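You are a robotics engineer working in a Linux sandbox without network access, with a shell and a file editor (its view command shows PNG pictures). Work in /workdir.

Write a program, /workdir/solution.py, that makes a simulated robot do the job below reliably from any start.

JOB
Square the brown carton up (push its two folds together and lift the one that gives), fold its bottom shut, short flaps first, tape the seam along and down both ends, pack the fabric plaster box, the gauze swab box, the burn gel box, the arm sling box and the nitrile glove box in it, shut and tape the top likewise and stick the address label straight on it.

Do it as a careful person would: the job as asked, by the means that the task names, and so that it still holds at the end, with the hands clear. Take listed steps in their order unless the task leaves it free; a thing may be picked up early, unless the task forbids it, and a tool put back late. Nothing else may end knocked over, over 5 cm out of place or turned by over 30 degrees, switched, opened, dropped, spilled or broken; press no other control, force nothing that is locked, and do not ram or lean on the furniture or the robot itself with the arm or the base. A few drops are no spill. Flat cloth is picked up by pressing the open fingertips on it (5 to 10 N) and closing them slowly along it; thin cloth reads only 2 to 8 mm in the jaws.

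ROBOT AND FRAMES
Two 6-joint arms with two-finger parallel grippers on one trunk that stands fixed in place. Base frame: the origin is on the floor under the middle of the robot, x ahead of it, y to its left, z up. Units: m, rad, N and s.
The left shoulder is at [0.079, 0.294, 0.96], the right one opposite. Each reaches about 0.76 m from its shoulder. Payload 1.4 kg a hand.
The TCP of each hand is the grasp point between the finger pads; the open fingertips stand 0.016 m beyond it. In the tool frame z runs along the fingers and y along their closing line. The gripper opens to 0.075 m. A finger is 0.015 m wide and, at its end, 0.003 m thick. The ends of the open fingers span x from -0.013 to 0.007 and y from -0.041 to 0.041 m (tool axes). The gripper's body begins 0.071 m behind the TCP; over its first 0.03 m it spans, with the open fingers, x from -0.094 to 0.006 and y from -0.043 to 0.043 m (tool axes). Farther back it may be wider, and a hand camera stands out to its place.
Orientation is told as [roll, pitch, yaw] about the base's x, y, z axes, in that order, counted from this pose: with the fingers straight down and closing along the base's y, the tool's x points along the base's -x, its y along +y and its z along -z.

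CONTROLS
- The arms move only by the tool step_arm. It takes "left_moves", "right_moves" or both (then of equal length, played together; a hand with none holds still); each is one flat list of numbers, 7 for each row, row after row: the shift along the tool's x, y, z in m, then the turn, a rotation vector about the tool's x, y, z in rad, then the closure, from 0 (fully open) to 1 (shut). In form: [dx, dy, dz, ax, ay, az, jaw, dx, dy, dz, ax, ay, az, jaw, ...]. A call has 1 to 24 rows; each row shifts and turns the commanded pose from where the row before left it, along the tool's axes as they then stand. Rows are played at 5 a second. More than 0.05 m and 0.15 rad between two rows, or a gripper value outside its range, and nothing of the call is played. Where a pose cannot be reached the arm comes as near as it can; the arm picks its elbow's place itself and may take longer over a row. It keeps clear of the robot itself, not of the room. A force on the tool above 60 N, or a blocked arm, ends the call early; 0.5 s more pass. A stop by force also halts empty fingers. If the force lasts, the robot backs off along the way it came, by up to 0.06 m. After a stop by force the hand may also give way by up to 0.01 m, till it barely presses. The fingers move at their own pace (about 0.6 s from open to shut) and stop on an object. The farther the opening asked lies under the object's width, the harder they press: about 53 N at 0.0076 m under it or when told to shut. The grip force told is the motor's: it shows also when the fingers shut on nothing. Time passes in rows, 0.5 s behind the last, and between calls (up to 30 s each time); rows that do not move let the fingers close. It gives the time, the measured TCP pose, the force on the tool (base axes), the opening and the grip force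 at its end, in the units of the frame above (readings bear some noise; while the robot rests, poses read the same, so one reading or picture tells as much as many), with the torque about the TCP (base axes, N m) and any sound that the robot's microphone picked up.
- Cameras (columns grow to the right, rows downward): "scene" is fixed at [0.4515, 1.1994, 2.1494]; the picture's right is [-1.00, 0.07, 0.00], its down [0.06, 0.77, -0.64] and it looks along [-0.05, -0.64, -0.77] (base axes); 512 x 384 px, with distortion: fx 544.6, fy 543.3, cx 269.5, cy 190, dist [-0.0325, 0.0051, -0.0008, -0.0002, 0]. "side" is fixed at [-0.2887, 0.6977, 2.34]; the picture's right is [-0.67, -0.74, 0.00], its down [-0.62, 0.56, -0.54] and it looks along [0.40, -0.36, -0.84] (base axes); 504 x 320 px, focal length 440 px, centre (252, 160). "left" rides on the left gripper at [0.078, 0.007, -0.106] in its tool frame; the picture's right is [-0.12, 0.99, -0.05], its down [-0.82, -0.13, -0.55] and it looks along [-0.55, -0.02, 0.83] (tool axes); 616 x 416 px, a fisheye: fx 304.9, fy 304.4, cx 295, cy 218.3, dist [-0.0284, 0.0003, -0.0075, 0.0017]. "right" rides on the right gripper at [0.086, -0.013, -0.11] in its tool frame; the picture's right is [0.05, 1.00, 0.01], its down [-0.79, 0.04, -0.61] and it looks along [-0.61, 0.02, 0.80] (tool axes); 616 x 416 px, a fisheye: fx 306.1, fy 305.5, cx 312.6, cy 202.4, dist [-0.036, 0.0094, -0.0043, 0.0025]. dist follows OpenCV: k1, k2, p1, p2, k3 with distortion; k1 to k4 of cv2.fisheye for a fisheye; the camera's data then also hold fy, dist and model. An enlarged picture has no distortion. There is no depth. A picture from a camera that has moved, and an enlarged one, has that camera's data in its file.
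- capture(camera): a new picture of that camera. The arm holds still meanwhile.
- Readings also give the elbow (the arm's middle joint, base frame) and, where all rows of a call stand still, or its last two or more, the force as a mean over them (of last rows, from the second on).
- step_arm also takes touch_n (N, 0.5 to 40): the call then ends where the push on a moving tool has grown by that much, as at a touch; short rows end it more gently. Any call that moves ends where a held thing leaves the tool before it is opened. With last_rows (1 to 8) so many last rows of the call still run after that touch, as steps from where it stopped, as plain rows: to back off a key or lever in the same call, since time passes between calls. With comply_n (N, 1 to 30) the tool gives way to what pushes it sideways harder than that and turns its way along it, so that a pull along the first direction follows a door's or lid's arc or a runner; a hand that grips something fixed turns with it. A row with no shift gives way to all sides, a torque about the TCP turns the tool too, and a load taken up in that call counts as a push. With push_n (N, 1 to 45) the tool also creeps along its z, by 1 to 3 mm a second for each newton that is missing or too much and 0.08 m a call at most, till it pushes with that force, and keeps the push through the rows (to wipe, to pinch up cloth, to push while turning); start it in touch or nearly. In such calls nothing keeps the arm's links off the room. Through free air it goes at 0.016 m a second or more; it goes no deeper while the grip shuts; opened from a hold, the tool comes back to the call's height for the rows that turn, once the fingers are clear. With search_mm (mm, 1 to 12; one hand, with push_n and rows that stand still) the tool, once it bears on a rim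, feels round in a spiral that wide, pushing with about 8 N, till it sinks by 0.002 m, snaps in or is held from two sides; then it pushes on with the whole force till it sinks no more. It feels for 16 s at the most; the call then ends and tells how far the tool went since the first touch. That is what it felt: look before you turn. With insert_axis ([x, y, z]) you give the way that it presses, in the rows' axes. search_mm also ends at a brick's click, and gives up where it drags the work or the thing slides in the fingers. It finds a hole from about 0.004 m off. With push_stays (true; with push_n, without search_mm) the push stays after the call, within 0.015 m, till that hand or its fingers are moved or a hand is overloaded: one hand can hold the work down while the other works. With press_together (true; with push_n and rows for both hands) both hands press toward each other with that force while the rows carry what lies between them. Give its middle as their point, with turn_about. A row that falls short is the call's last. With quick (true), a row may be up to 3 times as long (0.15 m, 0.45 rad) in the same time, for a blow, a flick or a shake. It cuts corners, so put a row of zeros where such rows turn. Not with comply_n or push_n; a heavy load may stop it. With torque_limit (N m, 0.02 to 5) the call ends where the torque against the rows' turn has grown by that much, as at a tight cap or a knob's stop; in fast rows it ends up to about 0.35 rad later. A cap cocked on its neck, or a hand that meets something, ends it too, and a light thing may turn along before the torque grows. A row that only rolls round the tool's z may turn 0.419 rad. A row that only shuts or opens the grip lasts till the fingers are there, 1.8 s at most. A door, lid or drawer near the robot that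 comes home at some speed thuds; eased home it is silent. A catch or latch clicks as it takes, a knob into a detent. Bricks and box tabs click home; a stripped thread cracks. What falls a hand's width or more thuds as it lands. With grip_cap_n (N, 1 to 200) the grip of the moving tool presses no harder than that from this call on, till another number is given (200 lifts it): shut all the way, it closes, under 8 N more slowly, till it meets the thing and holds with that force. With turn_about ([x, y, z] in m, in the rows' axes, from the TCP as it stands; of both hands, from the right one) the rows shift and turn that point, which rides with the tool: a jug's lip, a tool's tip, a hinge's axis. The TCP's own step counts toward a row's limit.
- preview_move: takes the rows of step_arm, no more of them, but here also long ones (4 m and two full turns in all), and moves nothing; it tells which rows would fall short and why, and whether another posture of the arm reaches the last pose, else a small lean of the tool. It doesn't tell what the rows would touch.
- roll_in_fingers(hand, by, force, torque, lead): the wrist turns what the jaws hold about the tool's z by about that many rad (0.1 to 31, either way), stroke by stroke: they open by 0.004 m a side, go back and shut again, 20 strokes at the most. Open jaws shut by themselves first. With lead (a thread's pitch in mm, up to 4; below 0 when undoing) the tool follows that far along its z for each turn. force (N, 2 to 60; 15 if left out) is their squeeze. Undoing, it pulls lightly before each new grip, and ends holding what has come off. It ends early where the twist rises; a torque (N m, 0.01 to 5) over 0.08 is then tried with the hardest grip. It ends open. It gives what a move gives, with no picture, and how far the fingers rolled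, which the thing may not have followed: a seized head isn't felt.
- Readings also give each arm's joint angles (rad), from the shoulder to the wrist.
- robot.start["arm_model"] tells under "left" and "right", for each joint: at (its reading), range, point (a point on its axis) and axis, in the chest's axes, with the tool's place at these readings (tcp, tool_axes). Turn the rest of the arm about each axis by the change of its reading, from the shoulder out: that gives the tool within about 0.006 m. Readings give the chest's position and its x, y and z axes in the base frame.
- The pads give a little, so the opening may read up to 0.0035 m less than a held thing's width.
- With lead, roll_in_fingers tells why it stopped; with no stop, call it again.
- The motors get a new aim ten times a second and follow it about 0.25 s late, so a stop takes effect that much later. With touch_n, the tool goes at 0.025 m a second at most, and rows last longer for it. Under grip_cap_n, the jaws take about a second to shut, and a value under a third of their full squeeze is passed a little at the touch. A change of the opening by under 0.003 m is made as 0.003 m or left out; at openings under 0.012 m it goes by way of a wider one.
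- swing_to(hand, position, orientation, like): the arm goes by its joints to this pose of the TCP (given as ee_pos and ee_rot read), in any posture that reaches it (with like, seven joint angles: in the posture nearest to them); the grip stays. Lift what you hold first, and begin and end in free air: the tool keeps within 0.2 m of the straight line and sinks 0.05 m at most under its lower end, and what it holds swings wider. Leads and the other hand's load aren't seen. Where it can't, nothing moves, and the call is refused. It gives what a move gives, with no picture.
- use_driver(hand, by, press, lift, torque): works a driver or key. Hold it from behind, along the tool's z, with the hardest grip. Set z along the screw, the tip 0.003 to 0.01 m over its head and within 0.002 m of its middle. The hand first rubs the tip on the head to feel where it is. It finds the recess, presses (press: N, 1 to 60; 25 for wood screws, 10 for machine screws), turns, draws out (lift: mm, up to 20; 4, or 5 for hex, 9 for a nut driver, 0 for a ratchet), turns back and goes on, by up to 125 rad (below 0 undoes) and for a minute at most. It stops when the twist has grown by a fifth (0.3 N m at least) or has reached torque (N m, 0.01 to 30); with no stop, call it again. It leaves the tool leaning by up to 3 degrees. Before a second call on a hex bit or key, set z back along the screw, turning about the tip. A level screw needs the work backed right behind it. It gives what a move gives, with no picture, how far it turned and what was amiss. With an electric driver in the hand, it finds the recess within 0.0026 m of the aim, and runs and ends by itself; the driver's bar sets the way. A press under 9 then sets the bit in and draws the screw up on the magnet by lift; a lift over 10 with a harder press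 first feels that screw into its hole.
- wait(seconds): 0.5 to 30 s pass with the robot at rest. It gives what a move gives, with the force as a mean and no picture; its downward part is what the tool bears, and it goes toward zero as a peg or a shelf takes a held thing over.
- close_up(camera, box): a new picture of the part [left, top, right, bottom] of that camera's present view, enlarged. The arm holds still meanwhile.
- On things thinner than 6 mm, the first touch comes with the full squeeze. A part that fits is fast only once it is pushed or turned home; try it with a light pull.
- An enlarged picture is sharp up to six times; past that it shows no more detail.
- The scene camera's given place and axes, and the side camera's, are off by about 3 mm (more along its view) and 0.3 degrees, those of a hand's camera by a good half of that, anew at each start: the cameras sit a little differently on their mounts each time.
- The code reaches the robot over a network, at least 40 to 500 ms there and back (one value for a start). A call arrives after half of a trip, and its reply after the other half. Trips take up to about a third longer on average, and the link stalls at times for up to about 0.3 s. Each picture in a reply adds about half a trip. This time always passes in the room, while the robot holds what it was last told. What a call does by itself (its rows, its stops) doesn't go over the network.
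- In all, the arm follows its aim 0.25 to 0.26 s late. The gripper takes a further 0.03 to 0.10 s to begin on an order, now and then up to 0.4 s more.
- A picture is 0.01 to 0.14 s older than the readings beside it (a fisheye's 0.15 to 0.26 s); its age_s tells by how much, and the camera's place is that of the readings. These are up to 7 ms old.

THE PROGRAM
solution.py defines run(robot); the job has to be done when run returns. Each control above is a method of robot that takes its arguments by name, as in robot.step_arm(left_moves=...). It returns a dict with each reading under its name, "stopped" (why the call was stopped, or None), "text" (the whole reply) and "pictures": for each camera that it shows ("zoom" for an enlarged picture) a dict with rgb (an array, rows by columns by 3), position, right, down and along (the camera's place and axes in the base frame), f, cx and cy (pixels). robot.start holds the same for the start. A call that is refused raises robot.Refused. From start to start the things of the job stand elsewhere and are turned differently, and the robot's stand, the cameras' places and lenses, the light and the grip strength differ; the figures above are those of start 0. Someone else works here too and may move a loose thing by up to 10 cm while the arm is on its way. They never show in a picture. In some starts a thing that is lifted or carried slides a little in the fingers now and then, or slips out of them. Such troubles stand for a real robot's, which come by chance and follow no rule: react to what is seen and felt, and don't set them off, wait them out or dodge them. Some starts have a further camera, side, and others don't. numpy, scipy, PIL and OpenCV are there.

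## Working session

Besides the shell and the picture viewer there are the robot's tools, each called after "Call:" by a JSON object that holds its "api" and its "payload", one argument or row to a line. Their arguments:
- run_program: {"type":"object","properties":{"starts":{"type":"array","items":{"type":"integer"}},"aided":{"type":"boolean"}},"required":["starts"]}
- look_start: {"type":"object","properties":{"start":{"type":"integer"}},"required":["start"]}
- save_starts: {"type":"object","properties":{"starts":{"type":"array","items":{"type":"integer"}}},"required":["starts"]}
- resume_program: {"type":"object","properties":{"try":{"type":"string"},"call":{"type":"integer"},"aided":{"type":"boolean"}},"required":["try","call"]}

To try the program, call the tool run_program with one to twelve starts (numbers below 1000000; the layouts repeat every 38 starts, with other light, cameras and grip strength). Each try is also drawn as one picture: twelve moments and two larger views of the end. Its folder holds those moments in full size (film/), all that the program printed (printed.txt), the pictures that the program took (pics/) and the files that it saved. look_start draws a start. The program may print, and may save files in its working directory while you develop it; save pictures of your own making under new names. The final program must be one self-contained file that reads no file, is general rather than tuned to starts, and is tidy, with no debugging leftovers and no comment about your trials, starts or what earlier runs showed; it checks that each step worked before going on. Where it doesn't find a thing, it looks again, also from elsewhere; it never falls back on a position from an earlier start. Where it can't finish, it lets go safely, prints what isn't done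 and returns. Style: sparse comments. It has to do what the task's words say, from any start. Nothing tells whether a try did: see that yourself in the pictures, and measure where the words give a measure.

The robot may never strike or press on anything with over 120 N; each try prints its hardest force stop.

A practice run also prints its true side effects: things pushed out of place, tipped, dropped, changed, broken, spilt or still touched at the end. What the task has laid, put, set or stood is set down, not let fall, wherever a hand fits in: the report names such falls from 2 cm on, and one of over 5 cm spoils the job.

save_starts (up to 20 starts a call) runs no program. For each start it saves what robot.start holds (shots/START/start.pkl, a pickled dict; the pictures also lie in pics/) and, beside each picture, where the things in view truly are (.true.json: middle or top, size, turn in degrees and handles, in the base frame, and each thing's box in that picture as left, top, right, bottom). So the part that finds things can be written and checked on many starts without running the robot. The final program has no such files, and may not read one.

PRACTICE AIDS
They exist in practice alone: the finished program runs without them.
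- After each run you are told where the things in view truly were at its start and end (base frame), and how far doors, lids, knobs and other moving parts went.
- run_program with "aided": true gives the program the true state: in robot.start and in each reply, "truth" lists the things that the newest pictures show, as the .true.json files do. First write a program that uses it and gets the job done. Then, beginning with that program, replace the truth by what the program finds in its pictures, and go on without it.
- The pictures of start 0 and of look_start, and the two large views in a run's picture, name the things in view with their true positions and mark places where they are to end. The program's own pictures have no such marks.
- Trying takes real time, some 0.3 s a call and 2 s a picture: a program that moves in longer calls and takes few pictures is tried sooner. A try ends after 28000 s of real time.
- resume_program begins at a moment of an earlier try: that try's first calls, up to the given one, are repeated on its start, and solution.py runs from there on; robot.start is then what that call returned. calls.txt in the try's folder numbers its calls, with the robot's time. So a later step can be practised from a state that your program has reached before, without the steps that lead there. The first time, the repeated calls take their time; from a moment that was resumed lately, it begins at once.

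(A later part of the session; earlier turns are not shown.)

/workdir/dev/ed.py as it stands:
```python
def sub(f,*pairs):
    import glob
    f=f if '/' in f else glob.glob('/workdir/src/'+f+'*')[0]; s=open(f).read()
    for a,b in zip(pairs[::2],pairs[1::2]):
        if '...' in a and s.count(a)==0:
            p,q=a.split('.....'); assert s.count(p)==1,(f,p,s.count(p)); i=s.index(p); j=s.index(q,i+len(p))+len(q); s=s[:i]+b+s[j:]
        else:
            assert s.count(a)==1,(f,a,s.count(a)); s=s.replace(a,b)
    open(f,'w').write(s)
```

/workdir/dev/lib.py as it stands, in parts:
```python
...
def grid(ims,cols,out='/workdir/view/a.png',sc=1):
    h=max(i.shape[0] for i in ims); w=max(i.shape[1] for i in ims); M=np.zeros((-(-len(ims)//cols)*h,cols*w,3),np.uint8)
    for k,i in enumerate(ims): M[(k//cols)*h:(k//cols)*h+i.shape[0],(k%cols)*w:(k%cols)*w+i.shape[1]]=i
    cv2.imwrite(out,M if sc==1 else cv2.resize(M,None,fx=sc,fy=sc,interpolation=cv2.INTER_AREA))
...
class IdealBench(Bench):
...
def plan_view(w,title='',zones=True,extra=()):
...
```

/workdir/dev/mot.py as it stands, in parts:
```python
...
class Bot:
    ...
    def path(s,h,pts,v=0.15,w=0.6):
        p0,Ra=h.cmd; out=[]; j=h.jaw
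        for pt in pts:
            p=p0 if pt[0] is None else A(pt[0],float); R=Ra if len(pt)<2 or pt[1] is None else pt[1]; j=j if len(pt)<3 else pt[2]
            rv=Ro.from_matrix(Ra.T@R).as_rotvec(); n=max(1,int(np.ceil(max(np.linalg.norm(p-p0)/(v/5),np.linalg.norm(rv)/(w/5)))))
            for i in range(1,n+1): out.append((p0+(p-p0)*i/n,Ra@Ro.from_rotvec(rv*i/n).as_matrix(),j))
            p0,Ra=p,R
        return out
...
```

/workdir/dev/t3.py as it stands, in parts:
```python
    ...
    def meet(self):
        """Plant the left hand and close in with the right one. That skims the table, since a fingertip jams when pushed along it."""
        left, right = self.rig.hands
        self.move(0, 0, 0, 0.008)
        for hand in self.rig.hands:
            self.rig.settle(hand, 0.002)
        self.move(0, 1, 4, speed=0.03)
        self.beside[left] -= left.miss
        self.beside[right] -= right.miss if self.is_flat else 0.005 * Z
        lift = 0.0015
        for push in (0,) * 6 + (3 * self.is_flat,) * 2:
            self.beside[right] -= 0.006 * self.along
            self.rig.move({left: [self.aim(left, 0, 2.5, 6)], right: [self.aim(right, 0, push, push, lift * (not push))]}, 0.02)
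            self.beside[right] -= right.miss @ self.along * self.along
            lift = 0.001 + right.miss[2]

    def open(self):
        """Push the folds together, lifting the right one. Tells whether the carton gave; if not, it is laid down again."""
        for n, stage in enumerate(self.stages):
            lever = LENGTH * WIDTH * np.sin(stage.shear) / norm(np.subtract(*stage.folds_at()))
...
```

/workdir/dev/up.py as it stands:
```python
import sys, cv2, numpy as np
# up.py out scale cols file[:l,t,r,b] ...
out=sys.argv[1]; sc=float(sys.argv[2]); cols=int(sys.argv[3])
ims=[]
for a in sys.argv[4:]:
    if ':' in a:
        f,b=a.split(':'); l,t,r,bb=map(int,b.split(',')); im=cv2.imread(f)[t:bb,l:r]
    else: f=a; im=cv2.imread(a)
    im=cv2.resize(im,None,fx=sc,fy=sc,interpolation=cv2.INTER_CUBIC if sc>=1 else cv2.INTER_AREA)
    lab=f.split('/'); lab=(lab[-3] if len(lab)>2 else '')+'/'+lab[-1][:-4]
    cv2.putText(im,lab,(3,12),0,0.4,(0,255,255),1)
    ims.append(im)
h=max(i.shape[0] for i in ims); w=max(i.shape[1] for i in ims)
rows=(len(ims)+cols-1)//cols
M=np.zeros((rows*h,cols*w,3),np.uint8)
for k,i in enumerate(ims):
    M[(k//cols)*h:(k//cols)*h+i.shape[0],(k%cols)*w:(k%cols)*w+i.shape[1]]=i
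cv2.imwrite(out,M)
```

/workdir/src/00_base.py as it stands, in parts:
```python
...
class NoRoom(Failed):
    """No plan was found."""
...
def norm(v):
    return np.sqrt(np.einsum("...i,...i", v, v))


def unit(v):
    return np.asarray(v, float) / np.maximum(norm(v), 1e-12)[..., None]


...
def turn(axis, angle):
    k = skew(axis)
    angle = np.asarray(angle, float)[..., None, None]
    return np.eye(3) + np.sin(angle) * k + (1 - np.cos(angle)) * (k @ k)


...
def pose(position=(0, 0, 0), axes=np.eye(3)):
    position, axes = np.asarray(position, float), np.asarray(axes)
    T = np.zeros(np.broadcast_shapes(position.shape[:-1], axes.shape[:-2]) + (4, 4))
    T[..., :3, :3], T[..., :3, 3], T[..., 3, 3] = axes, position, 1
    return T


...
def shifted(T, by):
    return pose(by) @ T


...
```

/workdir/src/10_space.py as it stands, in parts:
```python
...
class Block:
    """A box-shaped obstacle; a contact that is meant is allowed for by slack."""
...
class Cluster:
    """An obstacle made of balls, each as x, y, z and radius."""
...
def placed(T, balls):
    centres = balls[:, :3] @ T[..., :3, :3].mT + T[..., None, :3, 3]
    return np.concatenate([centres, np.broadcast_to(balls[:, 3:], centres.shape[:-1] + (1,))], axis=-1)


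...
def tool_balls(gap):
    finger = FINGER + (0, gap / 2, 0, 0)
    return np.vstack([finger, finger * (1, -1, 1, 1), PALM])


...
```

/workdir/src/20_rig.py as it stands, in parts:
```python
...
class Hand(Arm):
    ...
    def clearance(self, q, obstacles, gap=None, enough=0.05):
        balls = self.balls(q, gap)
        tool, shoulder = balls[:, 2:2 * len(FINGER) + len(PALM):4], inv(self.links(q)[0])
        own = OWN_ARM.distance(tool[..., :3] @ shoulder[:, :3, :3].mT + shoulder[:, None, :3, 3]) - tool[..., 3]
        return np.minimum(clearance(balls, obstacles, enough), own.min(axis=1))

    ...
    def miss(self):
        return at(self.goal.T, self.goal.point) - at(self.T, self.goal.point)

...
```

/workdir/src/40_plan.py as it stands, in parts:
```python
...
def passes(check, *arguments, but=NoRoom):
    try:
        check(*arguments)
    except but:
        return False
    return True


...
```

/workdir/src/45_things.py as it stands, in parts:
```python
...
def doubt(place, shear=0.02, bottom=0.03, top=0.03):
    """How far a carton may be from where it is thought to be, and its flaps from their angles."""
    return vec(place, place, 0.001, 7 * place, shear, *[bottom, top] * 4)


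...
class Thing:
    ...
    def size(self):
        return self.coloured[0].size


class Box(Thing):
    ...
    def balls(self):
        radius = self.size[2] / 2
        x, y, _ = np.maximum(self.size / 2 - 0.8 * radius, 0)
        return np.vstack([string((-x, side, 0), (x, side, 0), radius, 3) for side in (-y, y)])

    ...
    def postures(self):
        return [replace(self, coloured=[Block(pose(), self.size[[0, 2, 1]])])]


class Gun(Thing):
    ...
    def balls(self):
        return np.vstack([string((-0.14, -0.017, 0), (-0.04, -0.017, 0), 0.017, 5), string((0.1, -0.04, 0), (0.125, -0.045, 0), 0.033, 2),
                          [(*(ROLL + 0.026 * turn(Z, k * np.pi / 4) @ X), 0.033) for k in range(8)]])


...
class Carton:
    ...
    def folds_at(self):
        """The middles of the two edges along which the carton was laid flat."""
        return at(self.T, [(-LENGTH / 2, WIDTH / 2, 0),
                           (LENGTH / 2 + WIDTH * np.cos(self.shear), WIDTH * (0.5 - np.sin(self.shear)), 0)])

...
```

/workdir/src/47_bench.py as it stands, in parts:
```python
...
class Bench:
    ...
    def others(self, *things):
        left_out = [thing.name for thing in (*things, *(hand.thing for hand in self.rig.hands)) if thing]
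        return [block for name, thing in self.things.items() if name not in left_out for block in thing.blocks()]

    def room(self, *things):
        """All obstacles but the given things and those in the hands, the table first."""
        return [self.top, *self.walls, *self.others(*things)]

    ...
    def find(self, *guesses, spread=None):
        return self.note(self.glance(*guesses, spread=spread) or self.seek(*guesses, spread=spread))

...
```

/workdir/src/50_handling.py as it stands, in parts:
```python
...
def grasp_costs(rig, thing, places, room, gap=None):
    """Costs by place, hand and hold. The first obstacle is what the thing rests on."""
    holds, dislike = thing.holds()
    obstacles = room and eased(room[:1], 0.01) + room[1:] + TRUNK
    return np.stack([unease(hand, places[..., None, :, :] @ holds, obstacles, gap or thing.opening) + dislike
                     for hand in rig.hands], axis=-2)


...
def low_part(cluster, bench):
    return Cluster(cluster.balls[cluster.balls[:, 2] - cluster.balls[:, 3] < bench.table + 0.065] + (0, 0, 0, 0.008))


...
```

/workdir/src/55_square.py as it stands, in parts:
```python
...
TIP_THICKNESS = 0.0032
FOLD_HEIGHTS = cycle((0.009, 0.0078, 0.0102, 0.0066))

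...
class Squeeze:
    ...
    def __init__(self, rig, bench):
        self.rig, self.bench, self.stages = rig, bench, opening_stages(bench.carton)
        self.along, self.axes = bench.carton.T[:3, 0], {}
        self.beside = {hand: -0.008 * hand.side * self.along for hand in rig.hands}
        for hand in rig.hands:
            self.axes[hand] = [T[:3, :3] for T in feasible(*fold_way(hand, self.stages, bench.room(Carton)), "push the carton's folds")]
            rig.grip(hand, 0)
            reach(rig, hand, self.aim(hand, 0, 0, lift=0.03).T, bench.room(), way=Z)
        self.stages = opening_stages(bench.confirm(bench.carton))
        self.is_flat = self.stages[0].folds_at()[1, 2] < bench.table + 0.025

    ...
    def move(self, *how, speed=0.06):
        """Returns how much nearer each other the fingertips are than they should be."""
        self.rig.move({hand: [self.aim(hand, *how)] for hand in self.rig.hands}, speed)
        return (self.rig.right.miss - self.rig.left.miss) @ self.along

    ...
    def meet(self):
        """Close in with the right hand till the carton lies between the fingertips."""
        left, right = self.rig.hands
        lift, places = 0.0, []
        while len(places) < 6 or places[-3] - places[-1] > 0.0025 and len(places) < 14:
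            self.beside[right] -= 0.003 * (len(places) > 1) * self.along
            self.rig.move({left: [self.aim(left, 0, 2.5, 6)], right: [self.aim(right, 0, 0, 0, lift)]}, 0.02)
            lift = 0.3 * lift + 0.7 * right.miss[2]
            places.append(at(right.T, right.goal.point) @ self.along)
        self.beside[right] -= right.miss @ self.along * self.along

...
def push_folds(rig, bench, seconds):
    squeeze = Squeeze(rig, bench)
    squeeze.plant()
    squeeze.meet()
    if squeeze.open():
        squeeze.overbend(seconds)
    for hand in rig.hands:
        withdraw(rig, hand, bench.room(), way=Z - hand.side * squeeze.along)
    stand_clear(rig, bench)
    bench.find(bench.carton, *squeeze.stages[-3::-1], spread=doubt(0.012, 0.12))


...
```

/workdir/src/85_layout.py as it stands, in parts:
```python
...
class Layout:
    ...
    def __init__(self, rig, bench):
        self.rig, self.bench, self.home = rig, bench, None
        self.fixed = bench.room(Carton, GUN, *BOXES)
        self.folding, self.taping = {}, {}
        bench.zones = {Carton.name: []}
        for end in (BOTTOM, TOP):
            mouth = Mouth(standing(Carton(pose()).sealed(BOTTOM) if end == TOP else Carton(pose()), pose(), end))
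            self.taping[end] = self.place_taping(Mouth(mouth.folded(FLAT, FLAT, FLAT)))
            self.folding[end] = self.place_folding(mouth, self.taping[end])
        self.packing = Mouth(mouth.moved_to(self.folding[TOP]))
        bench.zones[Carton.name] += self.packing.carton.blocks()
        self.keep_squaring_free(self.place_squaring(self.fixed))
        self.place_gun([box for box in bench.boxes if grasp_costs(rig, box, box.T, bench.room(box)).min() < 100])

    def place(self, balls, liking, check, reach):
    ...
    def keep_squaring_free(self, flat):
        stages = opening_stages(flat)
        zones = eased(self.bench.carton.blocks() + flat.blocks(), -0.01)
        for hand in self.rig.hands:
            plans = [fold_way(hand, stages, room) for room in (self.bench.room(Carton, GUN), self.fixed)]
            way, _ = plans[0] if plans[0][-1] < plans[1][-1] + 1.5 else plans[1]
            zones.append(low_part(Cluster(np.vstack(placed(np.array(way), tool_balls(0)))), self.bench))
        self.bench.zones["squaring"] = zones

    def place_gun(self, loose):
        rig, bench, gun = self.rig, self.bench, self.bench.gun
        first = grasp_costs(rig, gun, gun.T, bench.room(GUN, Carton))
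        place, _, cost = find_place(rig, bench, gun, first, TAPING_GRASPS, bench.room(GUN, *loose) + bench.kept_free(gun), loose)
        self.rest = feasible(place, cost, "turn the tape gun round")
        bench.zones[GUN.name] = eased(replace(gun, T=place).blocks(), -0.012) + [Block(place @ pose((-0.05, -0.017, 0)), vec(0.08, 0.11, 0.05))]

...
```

```bash
cd /workdir && grep -n "class IdealBench" -A40 dev/lib.py | cut -c1-240; cat > dev/t1.py <<'EOF'
from lib import *
ims=[]
for st in range(38):
    w=IdealBench(st); b=w.rig
    far=[x.name[0] for x in w.boxes if grasp_costs(b,x,x.T,[w.top]).min()>100]
    if far: print(st,far); ims.append(plan_view(w,'%d %s'%(st,far)))
grid(ims,3,'/workdir/view/a.png')
EOF
dev/py t1.py
```

```text
184:class IdealBench(Bench):
185-    def __init__(s,st,jitter=None):
186-        d=pickle.load(open('/workdir/dev/benches.pkl','rb'))[st]; r=Fake(); r.start=pickle.load(open(f'/workdir/shots/{st}/start.pkl','rb')); s.rig=Rig(r); s.rig.robot=None
187-        J=np.eye(4) if jitter is None else jitter
188-        s.things={}; s.zones={}; s.packed={}; s.table=d['table']; s.set_table(replace(TABLE,T=J@d['top']))
189-        for t in [Carton(np.eye(4),rad(2)),LEAFLET,FEEDER,GUN,*BOXES]:
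190-            T,size=d['things'][t.name]; t=replace(t,T=J@T)
191-            s.note(replace(t,coloured=[Block(pose(),size)]) if isinstance(t,Box) else t)
192-        for h in s.rig.hands: s.rig.swing(h,h.park)
193-    def peek(s,t): return []
194-    def glance(s,t,*a,**k): return None if t.name==FEEDER.name and any(h.thing for h in s.rig.hands) else t
195-    def seek(s,t,*a,spread=None): return s.note(t)
196-    def review(s): pass
197-    def gauge(s,fl): return [s.carton.folds.get(f,0) for f in fl]
198-def gs(T): return '%d,%d,%d'%(*(T[:2,3]*100).round(),round(np.degrees(yaw_of(T[:,0]))))
199-_choose=choose_ground; TRIED=[]
200-def choose_ground(bench,balls,room,liking,check,what):
201-    TRIED.clear()
202-    def chk(g):
203-        try: return check(g)
204-        except NoRoom as e: TRIED.append((gs(g),where(e).split('<')[0])); raise
205-    return _choose(bench,balls,room,liking,chk,what)
206-def tried():
207-    d={}
208-    for g,w in TRIED: d.setdefault(w,[]).append(g)
209-    return ' '.join('%s x%d [%s]'%(w,len(v),' '.join(v[:3])) for w,v in d.items())
210-def plan_view(w,title='',zones=True,extra=()):
211-    im=np.full((250,420,3),255,np.uint8); f=lambda P:np.c_[190-P[:,1]*270,255-P[:,0]*270].astype(np.int32)
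212-    def blk(b,col):
213-        if isinstance(b,Cluster): [cv2.circle(im,tuple(map(int,f(p[None])[0])),int(p[3]*270),col,1) for p in b.balls[::3]]
214-        else: cv2.polylines(im,[cv2.convexHull(f(b.edges()[:,:3] if isinstance(b,Drum) else b.corners))],True,col,1)
215-    for z in sum(w.zones.values(),[])*zones: blk(z,(200,230,200))
216-    for b in (w.top,TRUNK[0]): blk(b,(0,0,0))
217-    for t in w.things.values():
218-        for b in t.blocks(): blk(b,(255,0,0) if isinstance(t,Box) else (0,0,255) if isinstance(t,Gun) else (60,110,160))
219-        if isinstance(t,Box): cv2.putText(im,t.name[0],tuple(map(int,f(t.T[None,:3,3])[0]+(-4,4))),0,.4,(0,0,0))
220-    for b in extra: blk(b,(255,0,255))
221-    for h in w.rig.hands: cv2.circle(im,tuple(map(int,f(h.base[None])[0])),5,(0,0,0),-1); cv2.circle(im,tuple(map(int,f(h.base[None])[0])),int(.6*270),(200,200,200),1)
222-    cv2.putText(im,str(title),(2,14),0,.5,(0,0,0)); return im
223-def explain():
224-    _bw=globals()['best_way']
0 ['a']
8 ['g']
10 ['b']
15 ['n']
16 ['a']
26 ['a']
35 ['b']
```

View /workdir/view/a.png

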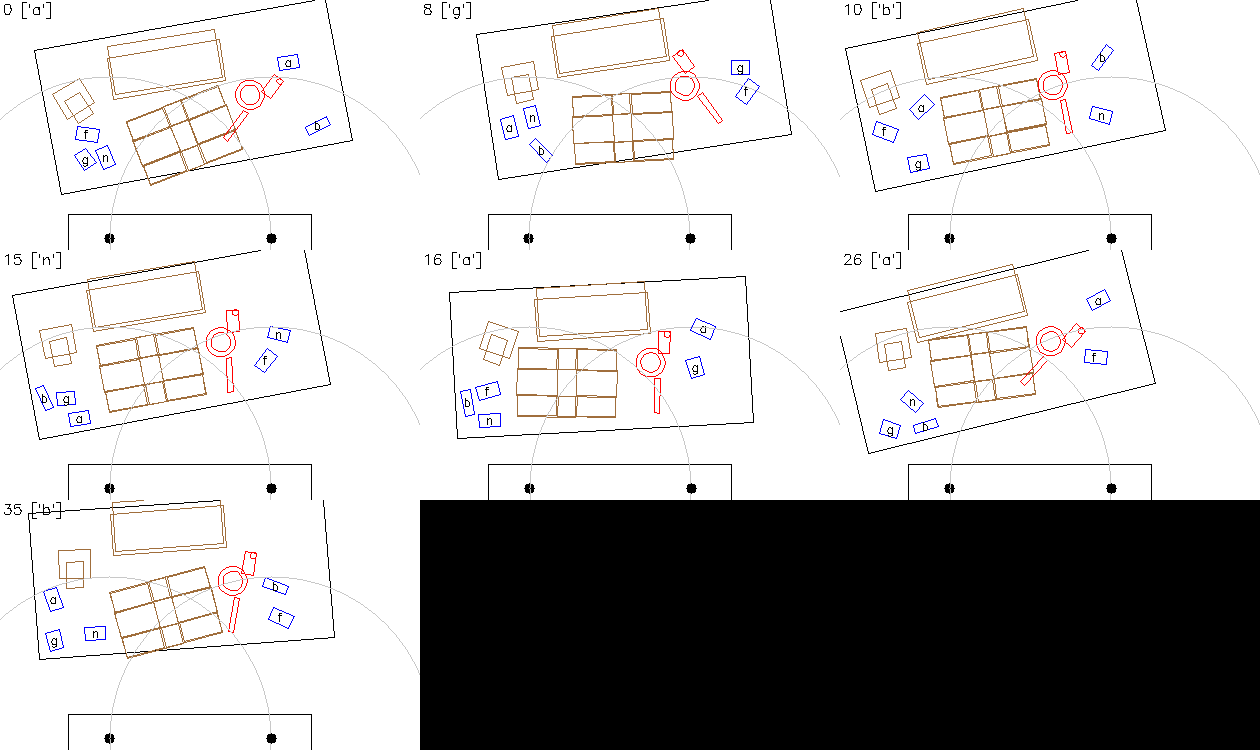

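```bash
cd /workdir && cat > /tmp/e.py <<'EOF'
import sys; sys.path.insert(0,'/workdir/dev')
from ed import sub
sub('55','cycle((0.009, 0.0078, 0.0102, 0.0066))','cycle((0.0098, 0.0087, 0.0108, 0.0077))',
'self.beside = {hand: -0.008 * hand.side * self.along for hand in rig.hands}','self.beside = {rig.left: -0.008 * self.along, rig.right: 0.014 * self.along}',
'''        lift, places = 0.0, [].....right.miss @ self.along * self.along
''','''        lift = 0.0
        for _ in range(26):
            self.rig.move({left: [self.aim(left, 0, 2.5, 6)], right: [self.aim(right, 0, 0, 0, lift)]}, 0.02)
            too_high, behind = lift - right.miss[2], -right.miss @ self.along
            if behind > 0.014 or (self.beside[right] - self.beside[left]) @ self.along + behind < -0.004:
                break
            lift -= 0.7 * too_high
            self.beside[right] -= (0.003 if abs(too_high) < 0.0012 else 0.001) * self.along
        self.beside[right] += ((self.beside[left] - self.beside[right]) @ self.along - 0.005) * self.along
''',
'''"""Close in with the right hand till the carton lies between the fingertips."""''','''"""Close in with the right hand, through the air, till the carton lies between the fingertips."""''',
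'''    bench.find(bench.carton, *squeeze.stages[-3::-1], spread=doubt(0.012, 0.12))
''','''    found = bench.find(bench.carton, *squeeze.stages[-3::-1], spread=doubt(0.012, 0.12))
    if rad(50) < found.shear < rad(89):
        upright = replace(found, shear=rad(92))
        same_top = shifted(upright.T, (found.folds_at() - upright.folds_at())[1] * (1, 1, 0))
        bench.find(found, replace(upright, T=same_top), spread=doubt(0.012, 0.12))
''')
sub('85','''            zones.append(low_part(Cluster(np.vstack(placed(np.array(way), tool_balls(0)))), self.bench))''',
'''            way.append(shifted(way[0], -0.01 * hand.side * flat.T[:3, 0]))
            zones.append(low_part(Cluster(np.vstack(placed(np.array(way), tool_balls(0)))), self.bench))''',
'''        self.place_gun([box for box in bench.boxes if grasp_costs(rig, box, box.T, bench.room(box)).min() < 100])
''','''        if not passes(self.place_gun, [box for box in bench.boxes if grasp_costs(rig, box, box.T, bench.room(box)).min() < 100]):
            self.place_gun(bench.boxes)
''')
sub('50','''    """Press on a box's nearer end.....4, 1.15)''','''    """Slide a box towards the shoulder, pressing as far back on it as can be reached, so that it does not tip."""
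    shoulder = min((hand.base for hand in rig.hands), key=lambda base: norm(base - box.T[:3, 3]))
    top = at(box.T, box.size * Z / 2)
    steps = turn(Z, vec(0, 0.4, -0.4, 0.8, -0.8)) @ unit((shoulder - top) * (1, 1, 0)) * vec(0.1, 0.07, 0.04)[:, None, None]
    steps = steps.reshape(-1, 3)
    swept = np.concatenate([placed(shifted(box.T, share * steps), box.balls()) for share in (0.5, 1)], axis=1)
    step = steps[clearance(swept, bench.others(box), 0.025).argmax()]
    if not any(passes(shove, rig, bench, box, top - back * unit(step), step, 4, 1.15) for back in box.size[1] * vec(0.22, 0, -0.2)):
        raise NoRoom("the %s is out of reach" % box.name)''')
sub('45','''        return [replace(self, coloured=[Block(pose(), self.size[[0, 2, 1]])])]''','''        return [replace(self, coloured=[Block(pose(), self.size[order])]) for order in ([0, 2, 1], [1, 2, 0])]''')
EOF
python3 /tmp/e.py; grep -n "def passes" -A10 src/*.py; grep -n "def feasible" -A6 src/*.py; grep -n "TROUBLE\|==\|SOUND" runs/129_start123/log.txt | cut -c1-200 | tail -32; grep -n "gun" runs/129_start123/log.txt | tail -12 | cut -c1-200
```

```text
src/40_plan.py:87:def passes(check, *arguments, but=NoRoom):
src/40_plan.py-88-    try:
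src/40_plan.py-89-        check(*arguments)
src/40_plan.py-90-    except but:
src/40_plan.py-91-        return False
src/40_plan.py-92-    return True
src/40_plan.py-93-
src/40_plan.py-94-
src/40_plan.py-95-def route(hand, start, end, obstacles, room=0.025):
src/40_plan.py-96-    """Joint angles along a free way from start to end, or None."""
src/40_plan.py-97-    weights = vec(0.45, 0.4, 0.35, 0.25, 0.2, 0.1)
src/40_plan.py:81:def feasible(plan, cost, what):
src/40_plan.py-82-    if cost >= 100:
src/40_plan.py-83-        raise NoRoom("there is no room to " + what)
src/40_plan.py-84-    return plan
src/40_plan.py-85-
src/40_plan.py-86-
src/40_plan.py-87-def passes(check, *arguments, but=NoRoom):
2:== 0 make room call 66 t=59 real 361 cpu 80
6:== 1 lay the tape gun ready call 89 t=116 real 430 cpu 88
9:== 2 square the carton call 114 t=149 real 464 cpu 89
12:== 3 make room call 154 t=225 real 538 cpu 93
13:== 4 stand the carton up call 154 t=225 real 538 cpu 94
18:== 5 fold the bottom's short flaps call 179 t=275 real 597 cpu 98
22:== 6 fold the bottom's long flaps call 214 t=340 real 669 cpu 103
29:== 7 tape the bottom call 270 t=439 real 807 cpu 110
38:377 SOUND snap
41:== 8 make room call 401 t=643 real 1090 cpu 118
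42:== 9 turn the carton over call 401 t=643 real 1090 cpu 118
49:== 10 pack the boxes call 464 t=773 real 1229 cpu 136
56:== 11 pack the boxes call 493 t=827 real 1294 cpu 146
61:== 12 pack the boxes call 520 t=874 real 1357 cpu 154
66:== 13 pack the boxes call 550 t=925 real 1420 cpu 159
75:== 14 pack the boxes call 613 t=1022 real 1543 cpu 176
80:== 15 fold the top's short flaps call 645 t=1077 real 1600 cpu 179
84:== 16 fold the top's long flaps call 677 t=1138 real 1671 cpu 185
92:== 17 tape the top call 734 t=1227 real 1825 cpu 195
96:750 TROUBLE a move was stopped: stopped in row 7 (right hand): the held thing left the tool; the commanded pose is now the measured one play:222<travel:149<lay_strip:169<tape_seam:197<persist:29
100:771 TROUBLE there is no room to move the tape gun relay:121<put_aside:145<fetch:156<lay_strip:168<tape_seam:197<persist:29
103:785 TROUBLE there is no room to move the tape gun relay:121<put_aside:145<fetch:156<lay_strip:168<tape_seam:197<persist:29
106:798 TROUBLE there is no room to move the tape gun relay:121<put_aside:145<fetch:156<lay_strip:168<tape_seam:197<persist:29
109:812 TROUBLE there is no room to move the tape gun relay:121<put_aside:145<fetch:156<lay_strip:168<tape_seam:197<persist:29
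6:== 1 lay the tape gun ready call 89 t=116 real 430 cpu 88
100:771 TROUBLE there is no room to move the tape gun relay:121<put_aside:145<fetch:156<lay_strip:168<tape_seam:197<persist:29
103:785 TROUBLE there is no room to move the tape gun relay:121<put_aside:145<fetch:156<lay_strip:168<tape_seam:197<persist:29
106:798 TROUBLE there is no room to move the tape gun relay:121<put_aside:145<fetch:156<lay_strip:168<tape_seam:197<persist:29
109:812 TROUBLE there is no room to move the tape gun relay:121<put_aside:145<fetch:156<lay_strip:168<tape_seam:197<persist:29
110:FAILED there is no room to move the tape gun relay:121<put_aside:145<fetch:156<lay_strip:168<tape_seam:197<persist:29 
```

```bash
cd /workdir && sed -n 49,103p runs/129_start123/log.txt | cut -c1-170; dev/who 129_start123 740 756 150; ls runs/129_start123/*.png; python3 dev/up.py view/a.png 0.7 2 runs/129_start123/s_75*_scene.png runs/129_start123/s_77*_scene.png; grep -h "slipped out\|held thing left" runs/1[0-3]*/log.txt | grep TROUBLE | sed 's/.*TROUBLE//;s/the commanded pose is now the measured one//' | cut -c1-200
```

```text
== 10 pack the boxes call 464 t=773 real 1229 cpu 136
466 SEE carton pack_one:47 scsi 51/74 d 0,0,0/0 sh=88 bb=90 fb=90 lb=90 rb=90
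471 SEE burn ge confirm:179<take:44 scri 71/67 d 2,-1,0/0 ERR [-5 -1  4]/0 tilt0
477 GENTLE est 33.6 got 33.8 5.0N tries 2
483 SEE burn ge see_held:193<lay:73 scri 67/45 d 0,1,-1/-1 ERR [-4 -1  1]/0 tilt11
489 TEXT set_down:67<lay:75<bring:163 stopped in row 1 (right hand): the held thing left the tool; the commanded pose is now the measured one
489 stopped stopped in row 1 (right hand): the held thing left the tool; the commanded pose is now the measured one set_down:67<lay:75<bring:163
== 11 pack the boxes call 493 t=827 real 1294 cpu 146
495 SEE carton pack_one:47 scsi 50/59 d 0,-1,0/0 sh=88 bb=90 fb=90 lb=90 rb=90 ERR -7,-2,1/0 sh88 
502 SEE nitrile confirm:179<take:44 scri 72/57 d 0,1,0/1 ERR [-6 -4  5]/0 tilt0
506 GENTLE est 47.2 got 47.6 4.6N tries 1
512 SEE nitrile see_held:193<lay:73 scri 71/58 d -2,0,2/0 ERR [-4 -2  2]/0 tilt18
== 12 pack the boxes call 520 t=874 real 1357 cpu 154
522 SEE carton pack_one:47 scsi 51/62 d 0,0,0/0 sh=88 bb=90 fb=90 lb=90 rb=90 ERR -6,-2,1/0 sh88 
529 SEE gauze s confirm:179<take:44 lesc 67/80 d -1,5,0/0 ERR [-7 -5  2]/0 tilt0
539 GENTLE est 54.3 got 53.6 4.7N tries 3
544 SEE gauze s see_held:193<lay:73 scle 68/41 d 0,0,-1/0 ERR [-6 -5  3]/0 tilt11
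== 13 pack the boxes call 550 t=925 real 1420 cpu 159
552 MISS carton pack_one:47 scri 29/57 d 13,3,0/5 sh=87 bb=90 fb=90 lb=90 rb=90 ERR -3,27,1/-2 sh88 
558 SEE carton seek:169<find:175 scri 55/74 d 0,0,0/0 sh=88 bb=90 fb=90 lb=90 rb=90 ERR -6,-2,2/0 sh88 
563 SEE arm sli confirm:179<take:44 scle 73/90 d 0,1,0/0 ERR [-7 -1  2]/0 tilt0
569 GENTLE est 50.7 got 51.6 5.7N tries 1
574 SEE arm sli see_held:193<lay:73 rile 73/97 d 0,1,-1/0 ERR [-6 -3  3]/0 tilt2
591 SEE arm sli confirm:179<take:44 scri 70/84 d -1,2,0/0 ERR [-8 -2  2]/0 tilt0
598 GENTLE est 50.7 got 51.6 5.6N tries 1
603 SEE arm sli see_held:193<lay:73 scri 58/91 d 1,0,7/0 ERR [-2 -4  4]/0 tilt4
== 14 pack the boxes call 613 t=1022 real 1543 cpu 176
615 SEE carton pack_one:47 scsi 47/53 d -3,-3,0/0 sh=88 bb=90 fb=90 lb=90 rb=90 rt=-2 ERR -6,-2,3/0 sh88 
622 SEE fabric  confirm:179<take:44 le 78/11 d 0,-2,0/1 ERR [-7 -3  0]/0 tilt0
629 GENTLE est 48.7 got 49.6 5.8N tries 1
635 SEE fabric  see_held:193<lay:73 scle 56/35 d 0,0,-3/0 ERR [-7 -3  4]/0 tilt2
== 15 fold the top's short flaps call 645 t=1077 real 1600 cpu 179
650 SEE carton confirm:179<fold_short_flaps:46 scsi 49/73 d 0,0,0/0 sh=88 bb=90 fb=90 lb=90 rb=90 rt=-2 ERR -7,-1,2/0 sh88 
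675 SEE carton fold_short_flaps:57 scsi 53/84 d -1,-1,0/0 sh=88 bb=90 fb=90 lb=90 rb=90 lt=69 rt=66
677 GAUGE fold_short_flaps:58 lt=69(70?) rt=66(66?)
== 16 fold the top's long flaps call 677 t=1138 real 1671 cpu 185
681 SEE carton confirm:179<fold_long_flaps:139 sisc 53/85 d 0,0,0/0 sh=88 bb=90 fb=90 lb=90 rb=90 lt=69 rt=66 ERR -7,-2,2/0 sh88 
695 SEE carton fold_long_flaps:148 scle 44/80 d 0,-2,-1/0 sh=88 bb=90 fb=90 lb=90 rb=90 ft=43 lt=87 rt=88 ERR -7,-4,1/1 sh88 
716 SEE carton fold_near_flap:129<<genexpr>:149 scsi 64/71 d 0,1,0/0 sh=88 bb=90 fb=90 lb=90 rb=90 bt=44 ft=44 lt=87 rt=88 ERR -6,-2,1/0 sh88 
718 GAUGE fold_near_flap:130 bt=44(43)
726 MISS carton draw_along:165<fold_long_flaps:151 scsi 21/30 d 4,6,0/1 sh=90 bb=90 fb=90 lb=90 rb=90 bt=61 ft=32 lt=84 rt=84
732 SEE carton seek:169<find:175 scsi 41/74 d -1,0,0/-1 sh=88 bb=90 fb=90 lb=90 rb=90 bt=44 ft=30 lt=87 rt=87
734 GAUGE draw_along:166 bt=44(43) ft=30(29?)
== 17 tape the top call 734 t=1227 real 1825 cpu 195
740 SEE tape gu confirm:179<take:44 sisc 55/74 d 2,-1,0/1 ERR [-5 -1  4]/0 tilt0
750 TEXT travel:149<lay_strip:169<tape_seam:197 stopped in row 7 (right hand): the held thing left the tool; the commanded pose is now the measured one
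750 stopped stopped in row 7 (right hand): the held thing left the tool; the commanded pose is now the measured one travel:149<lay_strip:169<tape_seam:197
750 TROUBLE a move was stopped: stopped in row 7 (right hand): the held thing left the tool; the commanded pose is now the measured one play:222<travel:149<lay_strip:169<
759 SEE carton review:201 scsi 40/72 d 0,0,0/0 sh=88 bb=90 fb=90 lb=90 rb=90 bt=44 ft=30 lt=87 rt=87
761 GAUGE review:203 ft=30(29?) rt=87(87?) bt=44(43) lt=87(86?)
767 SEE tape gu seek:169<passes:89 scri 65/86 d 0,0,0/1 
771 TROUBLE there is no room to move the tape gun relay:121<put_aside:145<fetch:156<lay_strip:168<tape_seam:197<persist:29
779 SEE carton review:201 scsi 41/78 d 0,0,0/0 sh=88 bb=90 fb=90 lb=90 rb=90 bt=44 ft=30 lt=88 rt=87
781 GAUGE review:203 ft=30(29?) rt=87(87?) bt=44(43) lt=88(86?)
785 TROUBLE there is no room to move the tape gun relay:121<put_aside:145<fetch:156<lay_strip:168<tape_seam:197<persist:29
741 travel:149 r[480 -523 856] g59.8 F[0.3 0.1 -1.6] e[4 -2 5]
742 reach:181 r[486 -525 780] g59.8 F[-0.2 0. -0.4] e[1 0 -3]
743 reach:182 r[486 -523 775] g59.8 F[0.1 0.3 -0.4] e[1 -3 2]
744 reach:182 r[487 -526 776] g59.8 F[-0.1 -0. 0.1] e[0 0 2]
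745 reach:182 r[487 -525 776] g59.8 F[-0. 0.1 -0. ] e[0 0 2]
746 take:46 r[487 -526 776] g21.8 F[-0.1 0.1 0.6] e[-1 0 2]
747 take:51 r[488 -526 789] g21.8 F[0. 0.2 0.3] e[-1 0 4]
748 withdraw:187 r[487 -525 814] g21.8 F[0.5 0. -0. ] e[0 -1 3]
749 take:54 r[487 -525 830] g21.8 F[0.5 0. -0. ] e[0 -1 2]
750 travel:149 stopped in row 7 (right hand): the held thing left the tool; the commanded pose is now the measured one r[543 -525 981] g0.0 F[-0.9 0.6
752 passes:89 l[197 489 996] g24.6 F[0.7 0.9 -6.1] e[-4 8 15] r[550 -521 992] g0.0 F[-0.8 0.9 3.4] e[-8 -5 -12]
753 withdraw:187 l[194 490 1007] g24.6 F[0.5 1.1 -7.1] e[-3 7 16]
754 withdraw:187 r[538 -525 992] g0.0 F[-1.1 0.3 1.6] e[-1 -1 -2]
755 swing_to travel:147 
runs/129_start123/film.png
runs/129_start123/s_751_scene.png
runs/129_start123/s_772_scene.png
runs/129_start123/s_786_scene.png
runs/129_start123/s_799_scene.png
runs/129_start123/s_813_scene.png
 the arm sling box has slipped out of the fingers see_held:192<lay:71<bring:158<pack_one:55<persist:28
 a move was stopped: stopped in row 4 (right hand): the held thing left the tool;  play:214<take:52<relay:116<put_aside:140<fetch:151<lay_strip:168<tape_seam:195<persist:28
 a move was stopped: stopped in row 3 (right hand): the held thing left the tool;  play:214<withdraw:187<take:51<fetch:153<bring:161<pack_one:55<persist:29
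 the arm sling box has slipped out of the fingers see_held:192<lay:72<bring:162<pack_one:55<persist:29
 a move was stopped: stopped in row 7 (right hand): the held thing left the tool;  play:222<travel:149<lay_strip:169<tape_seam:197<persist:29
 the tape gun has slipped out of the fingers take:51<fetch:154<lay_strip:168<tape_seam:197<persist:29
 a move was stopped: stopped in row 2 (right hand): the held thing left the tool;  play:222<withdraw:187<take:52<fetch:154<ready_gun:131<persist:29
 the fabric plaster box has slipped out of the fingers take:51<relay:120<put_aside:145<passes:89<make_room:112<persist:29
```

View /workdir/view/a.png

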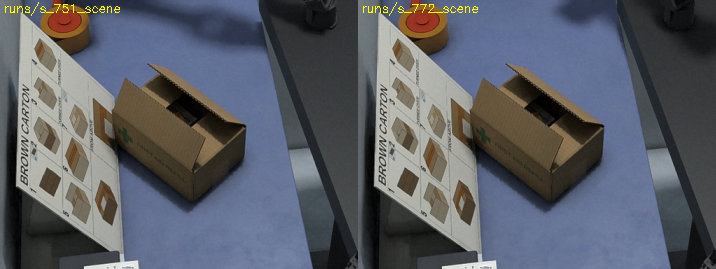

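```bash
cd /workdir && sed -n 95,192p src/40_plan.py; cat src/75_pack.py; dev/who 129_start123 544 550 130;  grep -n "pack\|see_held\|stopped\|SOUND" runs/129_start133/log.txt | cut -c1-150
```

```text
def route(hand, start, end, obstacles, room=0.025):
    """Joint angles along a free way from start to end, or None."""
    weights = vec(0.45, 0.4, 0.35, 0.25, 0.2, 0.1)
    at_ends = np.minimum(hand.clearance(np.array([start, end]), obstacles) - 0.002, room)

    def free(q):
        needed = np.minimum((at_ends + 0.15 * cdist(q * weights, [start * weights, end * weights])).min(axis=1), room)
        return hand.clearance(q, obstacles) >= needed

    def line(a, b):
        return np.linspace(a, b, int(norm((b - a) * weights) / 0.012) + 2)

    if free(line(start, end)).all():
        return line(start, end)
    random = np.random.default_rng(0)
    backed = [hand.joints(shifted(T, up * Z) @ pose((0, 0, -back))) for T in hand.tool([start, end])
              for up, back in product((0, 0.03, 0.07, 0.14), (0, 0.03, 0.07, 0.12))]
    for count, spread in ((150, 0.3), (500, 0.55), (1200, 0.8)):
        nodes = start + random.uniform(-0.15, 1.15, (count, 1)).clip(0, 1) * (end - start)
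        nodes += random.normal(0, spread, (count, 6)) * random.uniform(0.2, 1, (count, 1))
        nodes = np.vstack([nodes.clip(LOW + 0.1, HIGH - 0.1)] + [q.clip(LOW + 0.05, HIGH - 0.05) for q, _ in backed])
        nodes = np.vstack([start, end, nodes[free(nodes) & (norm(hand.joints(hand.tool(nodes))[0] - nodes) < 1e-3)]])
        length = cdist(nodes * weights, nodes * weights) + 0.01
        checked = set()
        for _ in range(2 * count):
            far, before = dijkstra(length, indices=1, return_predecessors=True)
            if np.isinf(far[0]):
                break
            path = [0]
            while path[-1] != 1:
                path.append(before[path[-1]])
            for a, b in zip(path, path[1:]):
                if (a, b) not in checked and not free(line(nodes[a], nodes[b])).all():
                    length[a, b] = length[b, a] = 0
                    break
                checked.add((a, b))
            else:
                return np.vstack([line(nodes[a], nodes[b]) for a, b in zip(path, path[1:])])
    return route(hand, start, end, obstacles, room / 2) if room > 0.01 else None


def travel(rig, hand, T, obstacles, gap=None):
    """Take a hand through free air to a pose."""
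    if gap is not None and abs(gap - hand.goal.gap) > 0.002:
        rig.grip(hand, gap)
    obstacles = [*obstacles, *TRUNK, rig.other(hand).obstacle()]
    for room in (0.025, 0.04, 0.05):
        way = route(hand, np.clip(hand.joints(hand.goal.T)[0], LOW, HIGH), hand.joints(T)[0], obstacles, room)
        if way is None:
            break
        hand.trim = np.zeros(6)
        if hand.adrift:
            rig.swing(hand, hand.goal.T)
        try:
            rig.go(hand, *hand.tool(way[:0:-3][::-1]), speed=0.15 if hand.thing else 0.22, spin=0.7)
        except Balked:
            continue
        if hand.adrift:
            rig.swing(hand, T)
        return
    raise NoRoom("the %s arm finds no free way" % hand.name)


def way_out(hand, T, obstacles, gap=None, way=None, room=0.028):
    """Poses that lead from this one into free air, about backwards or about in a given direction."""
    leans = np.array([(0, 0, 1)] + [(r * np.cos(a), r * np.sin(a), 1) for r in (0.35, 0.9) for a in np.arange(8) * np.pi / 4])
    steps = 0.012 * leans @ aim(-T[:3, 2] if way is None else way, vec(0.31, 0.47, 0.83)).T
    poses, clear = [T], [-1.0]
    while clear[-1] < room and len(poses) < 20:
        wanted = shifted(poses[-1], steps)
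        q = hand.joints(wanted)[0].clip(LOW + 0.04, HIGH - 0.04)
        free = hand.clearance(q, obstacles, gap, room)
        k = np.argmax(free - 0.004 * norm(leans[:, :2]) - 3 * norm((hand.tool(q) - wanted)[:, :3, 3]))
        poses.append(hand.tool(q[k]))
        clear.append(free[k])
    return poses[:np.argmax(clear) + 1]


def hover(rig, hand, T, obstacles, gap=None, way=None):
    """Travel to where the way out of a pose ends. Returns the way in."""
    poses = way_out(hand, T, [*obstacles, *TRUNK], gap, way)
    travel(rig, hand, poses[-1], obstacles, gap)
    return poses[-2::-1]


def reach(rig, hand, T, obstacles, gap=None, way=None):
    rig.go(hand, *hover(rig, hand, T, obstacles, gap, way), speed=0.07)
    rig.settle(hand, 0.002)


def withdraw(rig, hand, obstacles, way=None):
    hand.trim = np.zeros(6)
    rig.go(hand, *way_out(hand, hand.goal.T, [*obstacles, *TRUNK], None, way)[1:], speed=0.085)


def make_way(rig, hand, obstacles):
    if norm((hand.goal.T - hand.park)[:3, 3]) > 0.01:
        travel(rig, hand, hand.park, obstacles)


# ---------------------------------------------------------------- packing

FLOOR = -0.0965
QUARTERS, ON_TOP = list(product((-1, 1), repeat=2)), (0, 0)


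def slot_pose(box, mouth, slot, packed):
    """In a quarter of the carton's floor, or in the middle on top of the packed boxes."""
    along, out = slot
    up = FLOOR + box.size[2] / 2 + (0 if along else max(other.size[2] for other in packed))
    return pose(mouth.place(along * (box.size[0] / 2 + 0.009), out * 0.031 + 0.004, up), aim(Z, mouth.along))


def packing_costs(rig, box, mouth, slot, packed):
    """Poses in which a box may be let go in a slot, and their costs."""
    (along, out), place = slot, slot_pose(box, mouth, slot, packed)[:3, 3]
    if along:
        options = product([0], out * vec(0.05, 0.18, 0.3), (0, 0.007, 0.014, 0.03), (0, -0.15, 0.15))
    else:
        options = product((0, -0.04, 0.04), (0, 0.15, 0.3), (0, 0.012), (0, -0.3, 0.3, FLAT))
    off, lean, lift, yaw = np.array(list(options)).T
    places = pose(place + np.outer(off, mouth.along) + np.outer(0.024 * np.abs(lean) + lift, Z),
                  turn(mouth.along, -lean) @ turn(Z, yaw) @ aim(Z, mouth.along))
    floor = Block(pose(mouth.place(up=FLOOR - 0.01)), vec(0.3, 0.3, 0.02))
    walls = [Block(block.T @ pose(0.02 * Y), block.size + 0.04 * Y, 0.005)
             for key, block in mouth.carton.panels().items() if key[1] != BOTTOM]
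    costs = grasp_costs(rig, box, places, [floor, *walls, *eased([other.shape()[0] for other in packed], 0.015)], box.size[1] + 0.006)
    return places, costs + (5 * np.abs(lean) + 30 * np.abs(off) + 200 * lift + 20 * (lift > 0.02))[:, None, None]


def free_slots(bench):
    return [slot for slot in QUARTERS if slot not in bench.packed] or [ON_TOP]


def count_packed(bench, mouth):
    for box in bench.boxes:
        if np.all(np.abs(at(inv(mouth.ground()), box.T[:3, 3]))[:2] < (HALF_WIDTH, HALF)):
            places = {slot: slot_pose(box, mouth, slot, bench.packed.values()) for slot in free_slots(bench)}
            slot = min(places, key=lambda slot: norm((places[slot] - box.T)[:2, 3]))
            bench.packed[slot] = replace(bench.things.pop(box.name), T=places[slot])


def pack_one(rig, bench):
    """Pack the box that goes in most easily; the widest ones come last."""
    mouth, plans = Mouth(bench.find(bench.carton)), []
    count_packed(bench, mouth)
    for box in bench.boxes:
        first = grasp_costs(rig, box, box.T, bench.room(box))
        for slot in free_slots(bench):
            places, costs = packing_costs(rig, box, mouth, slot, bench.packed.values())
            plans.append((np.min(np.minimum(first, HANDY) + costs) + 20 * (first.min() > 100) + 100 * box.size[1], box, places, costs))
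    if plans:
        bring(rig, bench, *min(plans, key=lambda plan: plan[0])[1:])
        count_packed(bench, mouth)
545 travel:149 l[385 -56 916] g53.6 F[-1. 0.3 2.2] e[-3 8 -4]
546 reach:181 l[389 -86 832] g53.6 F[-0.8 0.4 5.6] e[-17 26 -29]
547 set_down:67 l[388 -91 833] g53.6 F[-1.9 1.3 2.6] e[3 3 -1]
548 lay:77 l[388 -91 833] g64.4 F[-1.9 1.3 2.7] e[3 3 -1]
549 lay:77 l[388 -91 833] g64.4 F[-1.9 1.3 2.7] e[3 3 -1]
550 withdraw:187 l[394 -62 920] g64.6 F[-0.9 0.1 2.2] e[-3 8 -3]
5:81 SEE nitrile see_held:193<lay:73 leri 69/79 d 1,0,0/0 ERR [-5  2  1]/0 tilt0
7:100 TEXT take:46<relay:120<put_aside:145 stopped in row 3 (left hand): the held thing left the tool; the commanded pose is now the measured one
8:100 stopped stopped in row 3 (left hand): the held thing left the tool; the commanded pose is now the measured one take:46<relay:120<put_aside:145
10:106 SEE gauze s see_held:193<lay:73 le 67/34 d 1,-1,-1/0 ERR [-6 -1 -1]/0 tilt0
13:135 SEE tape gu see_held:193<lay:73 scsi 65/98 d 7,9,-5/-1 ERR [-5  0  1]/0 tilt2
20:195 TEXT stand_up:188<stand:223 stopped in row 6 (right hand): the held thing left the tool; the commanded pose is now the measured one
21:195 stopped stopped in row 6 (right hand): the held thing left the tool; the commanded pose is now the measured one stand_up:188<stand:223
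43:356 SEE tape gu see_held:193<lay_strip:171 scsi 51/87 d 0,-1,4/0 ERR [-4 -1 -2]/17 tilt92
50:440 SOUND snap
51:449 SEE tape gu see_held:193<lay:73 sc 53/43 d -5,4,-2/1 ERR [-7  0  1]/0 tilt2
56:477 SEE burn ge see_held:193<lay:73 scri 75/73 d 2,3,-1/0 ERR [-5  1  0]/0 tilt1
61:522 TEXT stand_up:188<stand:223 stopped in row 6 (right hand): the held thing left the tool; the commanded pose is now the measured one
62:522 stopped stopped in row 6 (right hand): the held thing left the tool; the commanded pose is now the measured one stand_up:188<stand:223
64:== 10 pack the boxes call 536 t=875 real 1371 cpu 141
65:538 SEE carton pack_one:47 scsi 50/52 d 0,0,0/0 sh=87 bb=90 fb=90 lb=90 rb=90 ERR -7,3,1/-1 sh90 
68:555 SEE burn ge see_held:193<lay:73 scri 63/88 d -1,1,-1/1 ERR [-5  2  0]/0 tilt11
69:== 11 pack the boxes call 564 t=930 real 1445 cpu 152
70:566 SEE carton pack_one:47 scsi 53/47 d 0,0,0/0 sh=87 bb=90 fb=90 lb=90 rb=90 ERR -6,0,1/0 sh87 
73:585 SEE nitrile see_held:193<lay:73 scri 72/79 d -1,1,1/0 ERR [-5  1  2]/0 tilt2
74:== 12 pack the boxes call 596 t=985 real 1519 cpu 159
75:598 SEE carton pack_one:47 scsi 50/51 d -7,-4,0/0 sh=87 bb=90 fb=90 lb=90 rb=90 ERR -7,0,1/0 sh87 
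78:622 SEE gauze s see_held:193<lay:73 scle 67/31 d 0,1,-4/0 ERR [-6 -1  1]/0 tilt10
79:== 13 pack the boxes call 628 t=1043 real 1583 cpu 165
80:630 SEE carton pack_one:47 scsi 46/55 d 9,-14,0/1 sh=87 bb=90 fb=90 lb=90 rb=90 ERR -7,1,2/0 sh87 
83:646 SEE fabric  see_held:193<lay:73 le 73/56 d 0,2,1/0 ERR [-6  0  0]/0 tilt1
86:676 SEE fabric  see_held:193<lay:73 scle 69/82 d 1,0,2/-1 ERR [-5  0  1]/0 tilt10
87:== 14 pack the boxes call 687 t=1131 real 1682 cpu 174
88:689 SEE carton pack_one:47 scsi 49/46 d 3,0,0/0 sh=87 bb=90 fb=90 lb=90 rb=90 ERR -7,1,2/0 sh87 
91:707 SEE arm sli see_held:193<lay:73 scle 61/53 d -1,1,-1/0 ERR [-4 -1  1]/0 tilt11
93:716 TROUBLE a pose was out of reach play:225<withdraw:187<lay:78<bring:163<pack_one:55<persist:29
96:734 SEE carton pack_one:47 scsi 48/59 d 0,0,0/0 sh=87 bb=90 fb=90 lb=90 rb=90 rt=-2 ERR -6,0,1/0 sh87 
112:863 SEE tape gu see_held:193<lay_strip:171 scsi 53/92 d 1,0,2/0 ERR [-5  0 -2]/13 tilt91
119:943 SOUND snap
120:953 SEE tape gu see_held:193<lay:73 sc 53/44 d -2,3,-3/-1(-1,-2) ERR [-7  2  2]/0 tilt4
137:1052 MISS tape gu see_held:193<lay:73  0/0 d 0,0,0/0 
139:1078 SEE tape gu see_held:193<lay:73 scsi 62/64 d 10,-2,4/-1(-2,-1) ERR [-6  0  3]/-1 tilt1
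```

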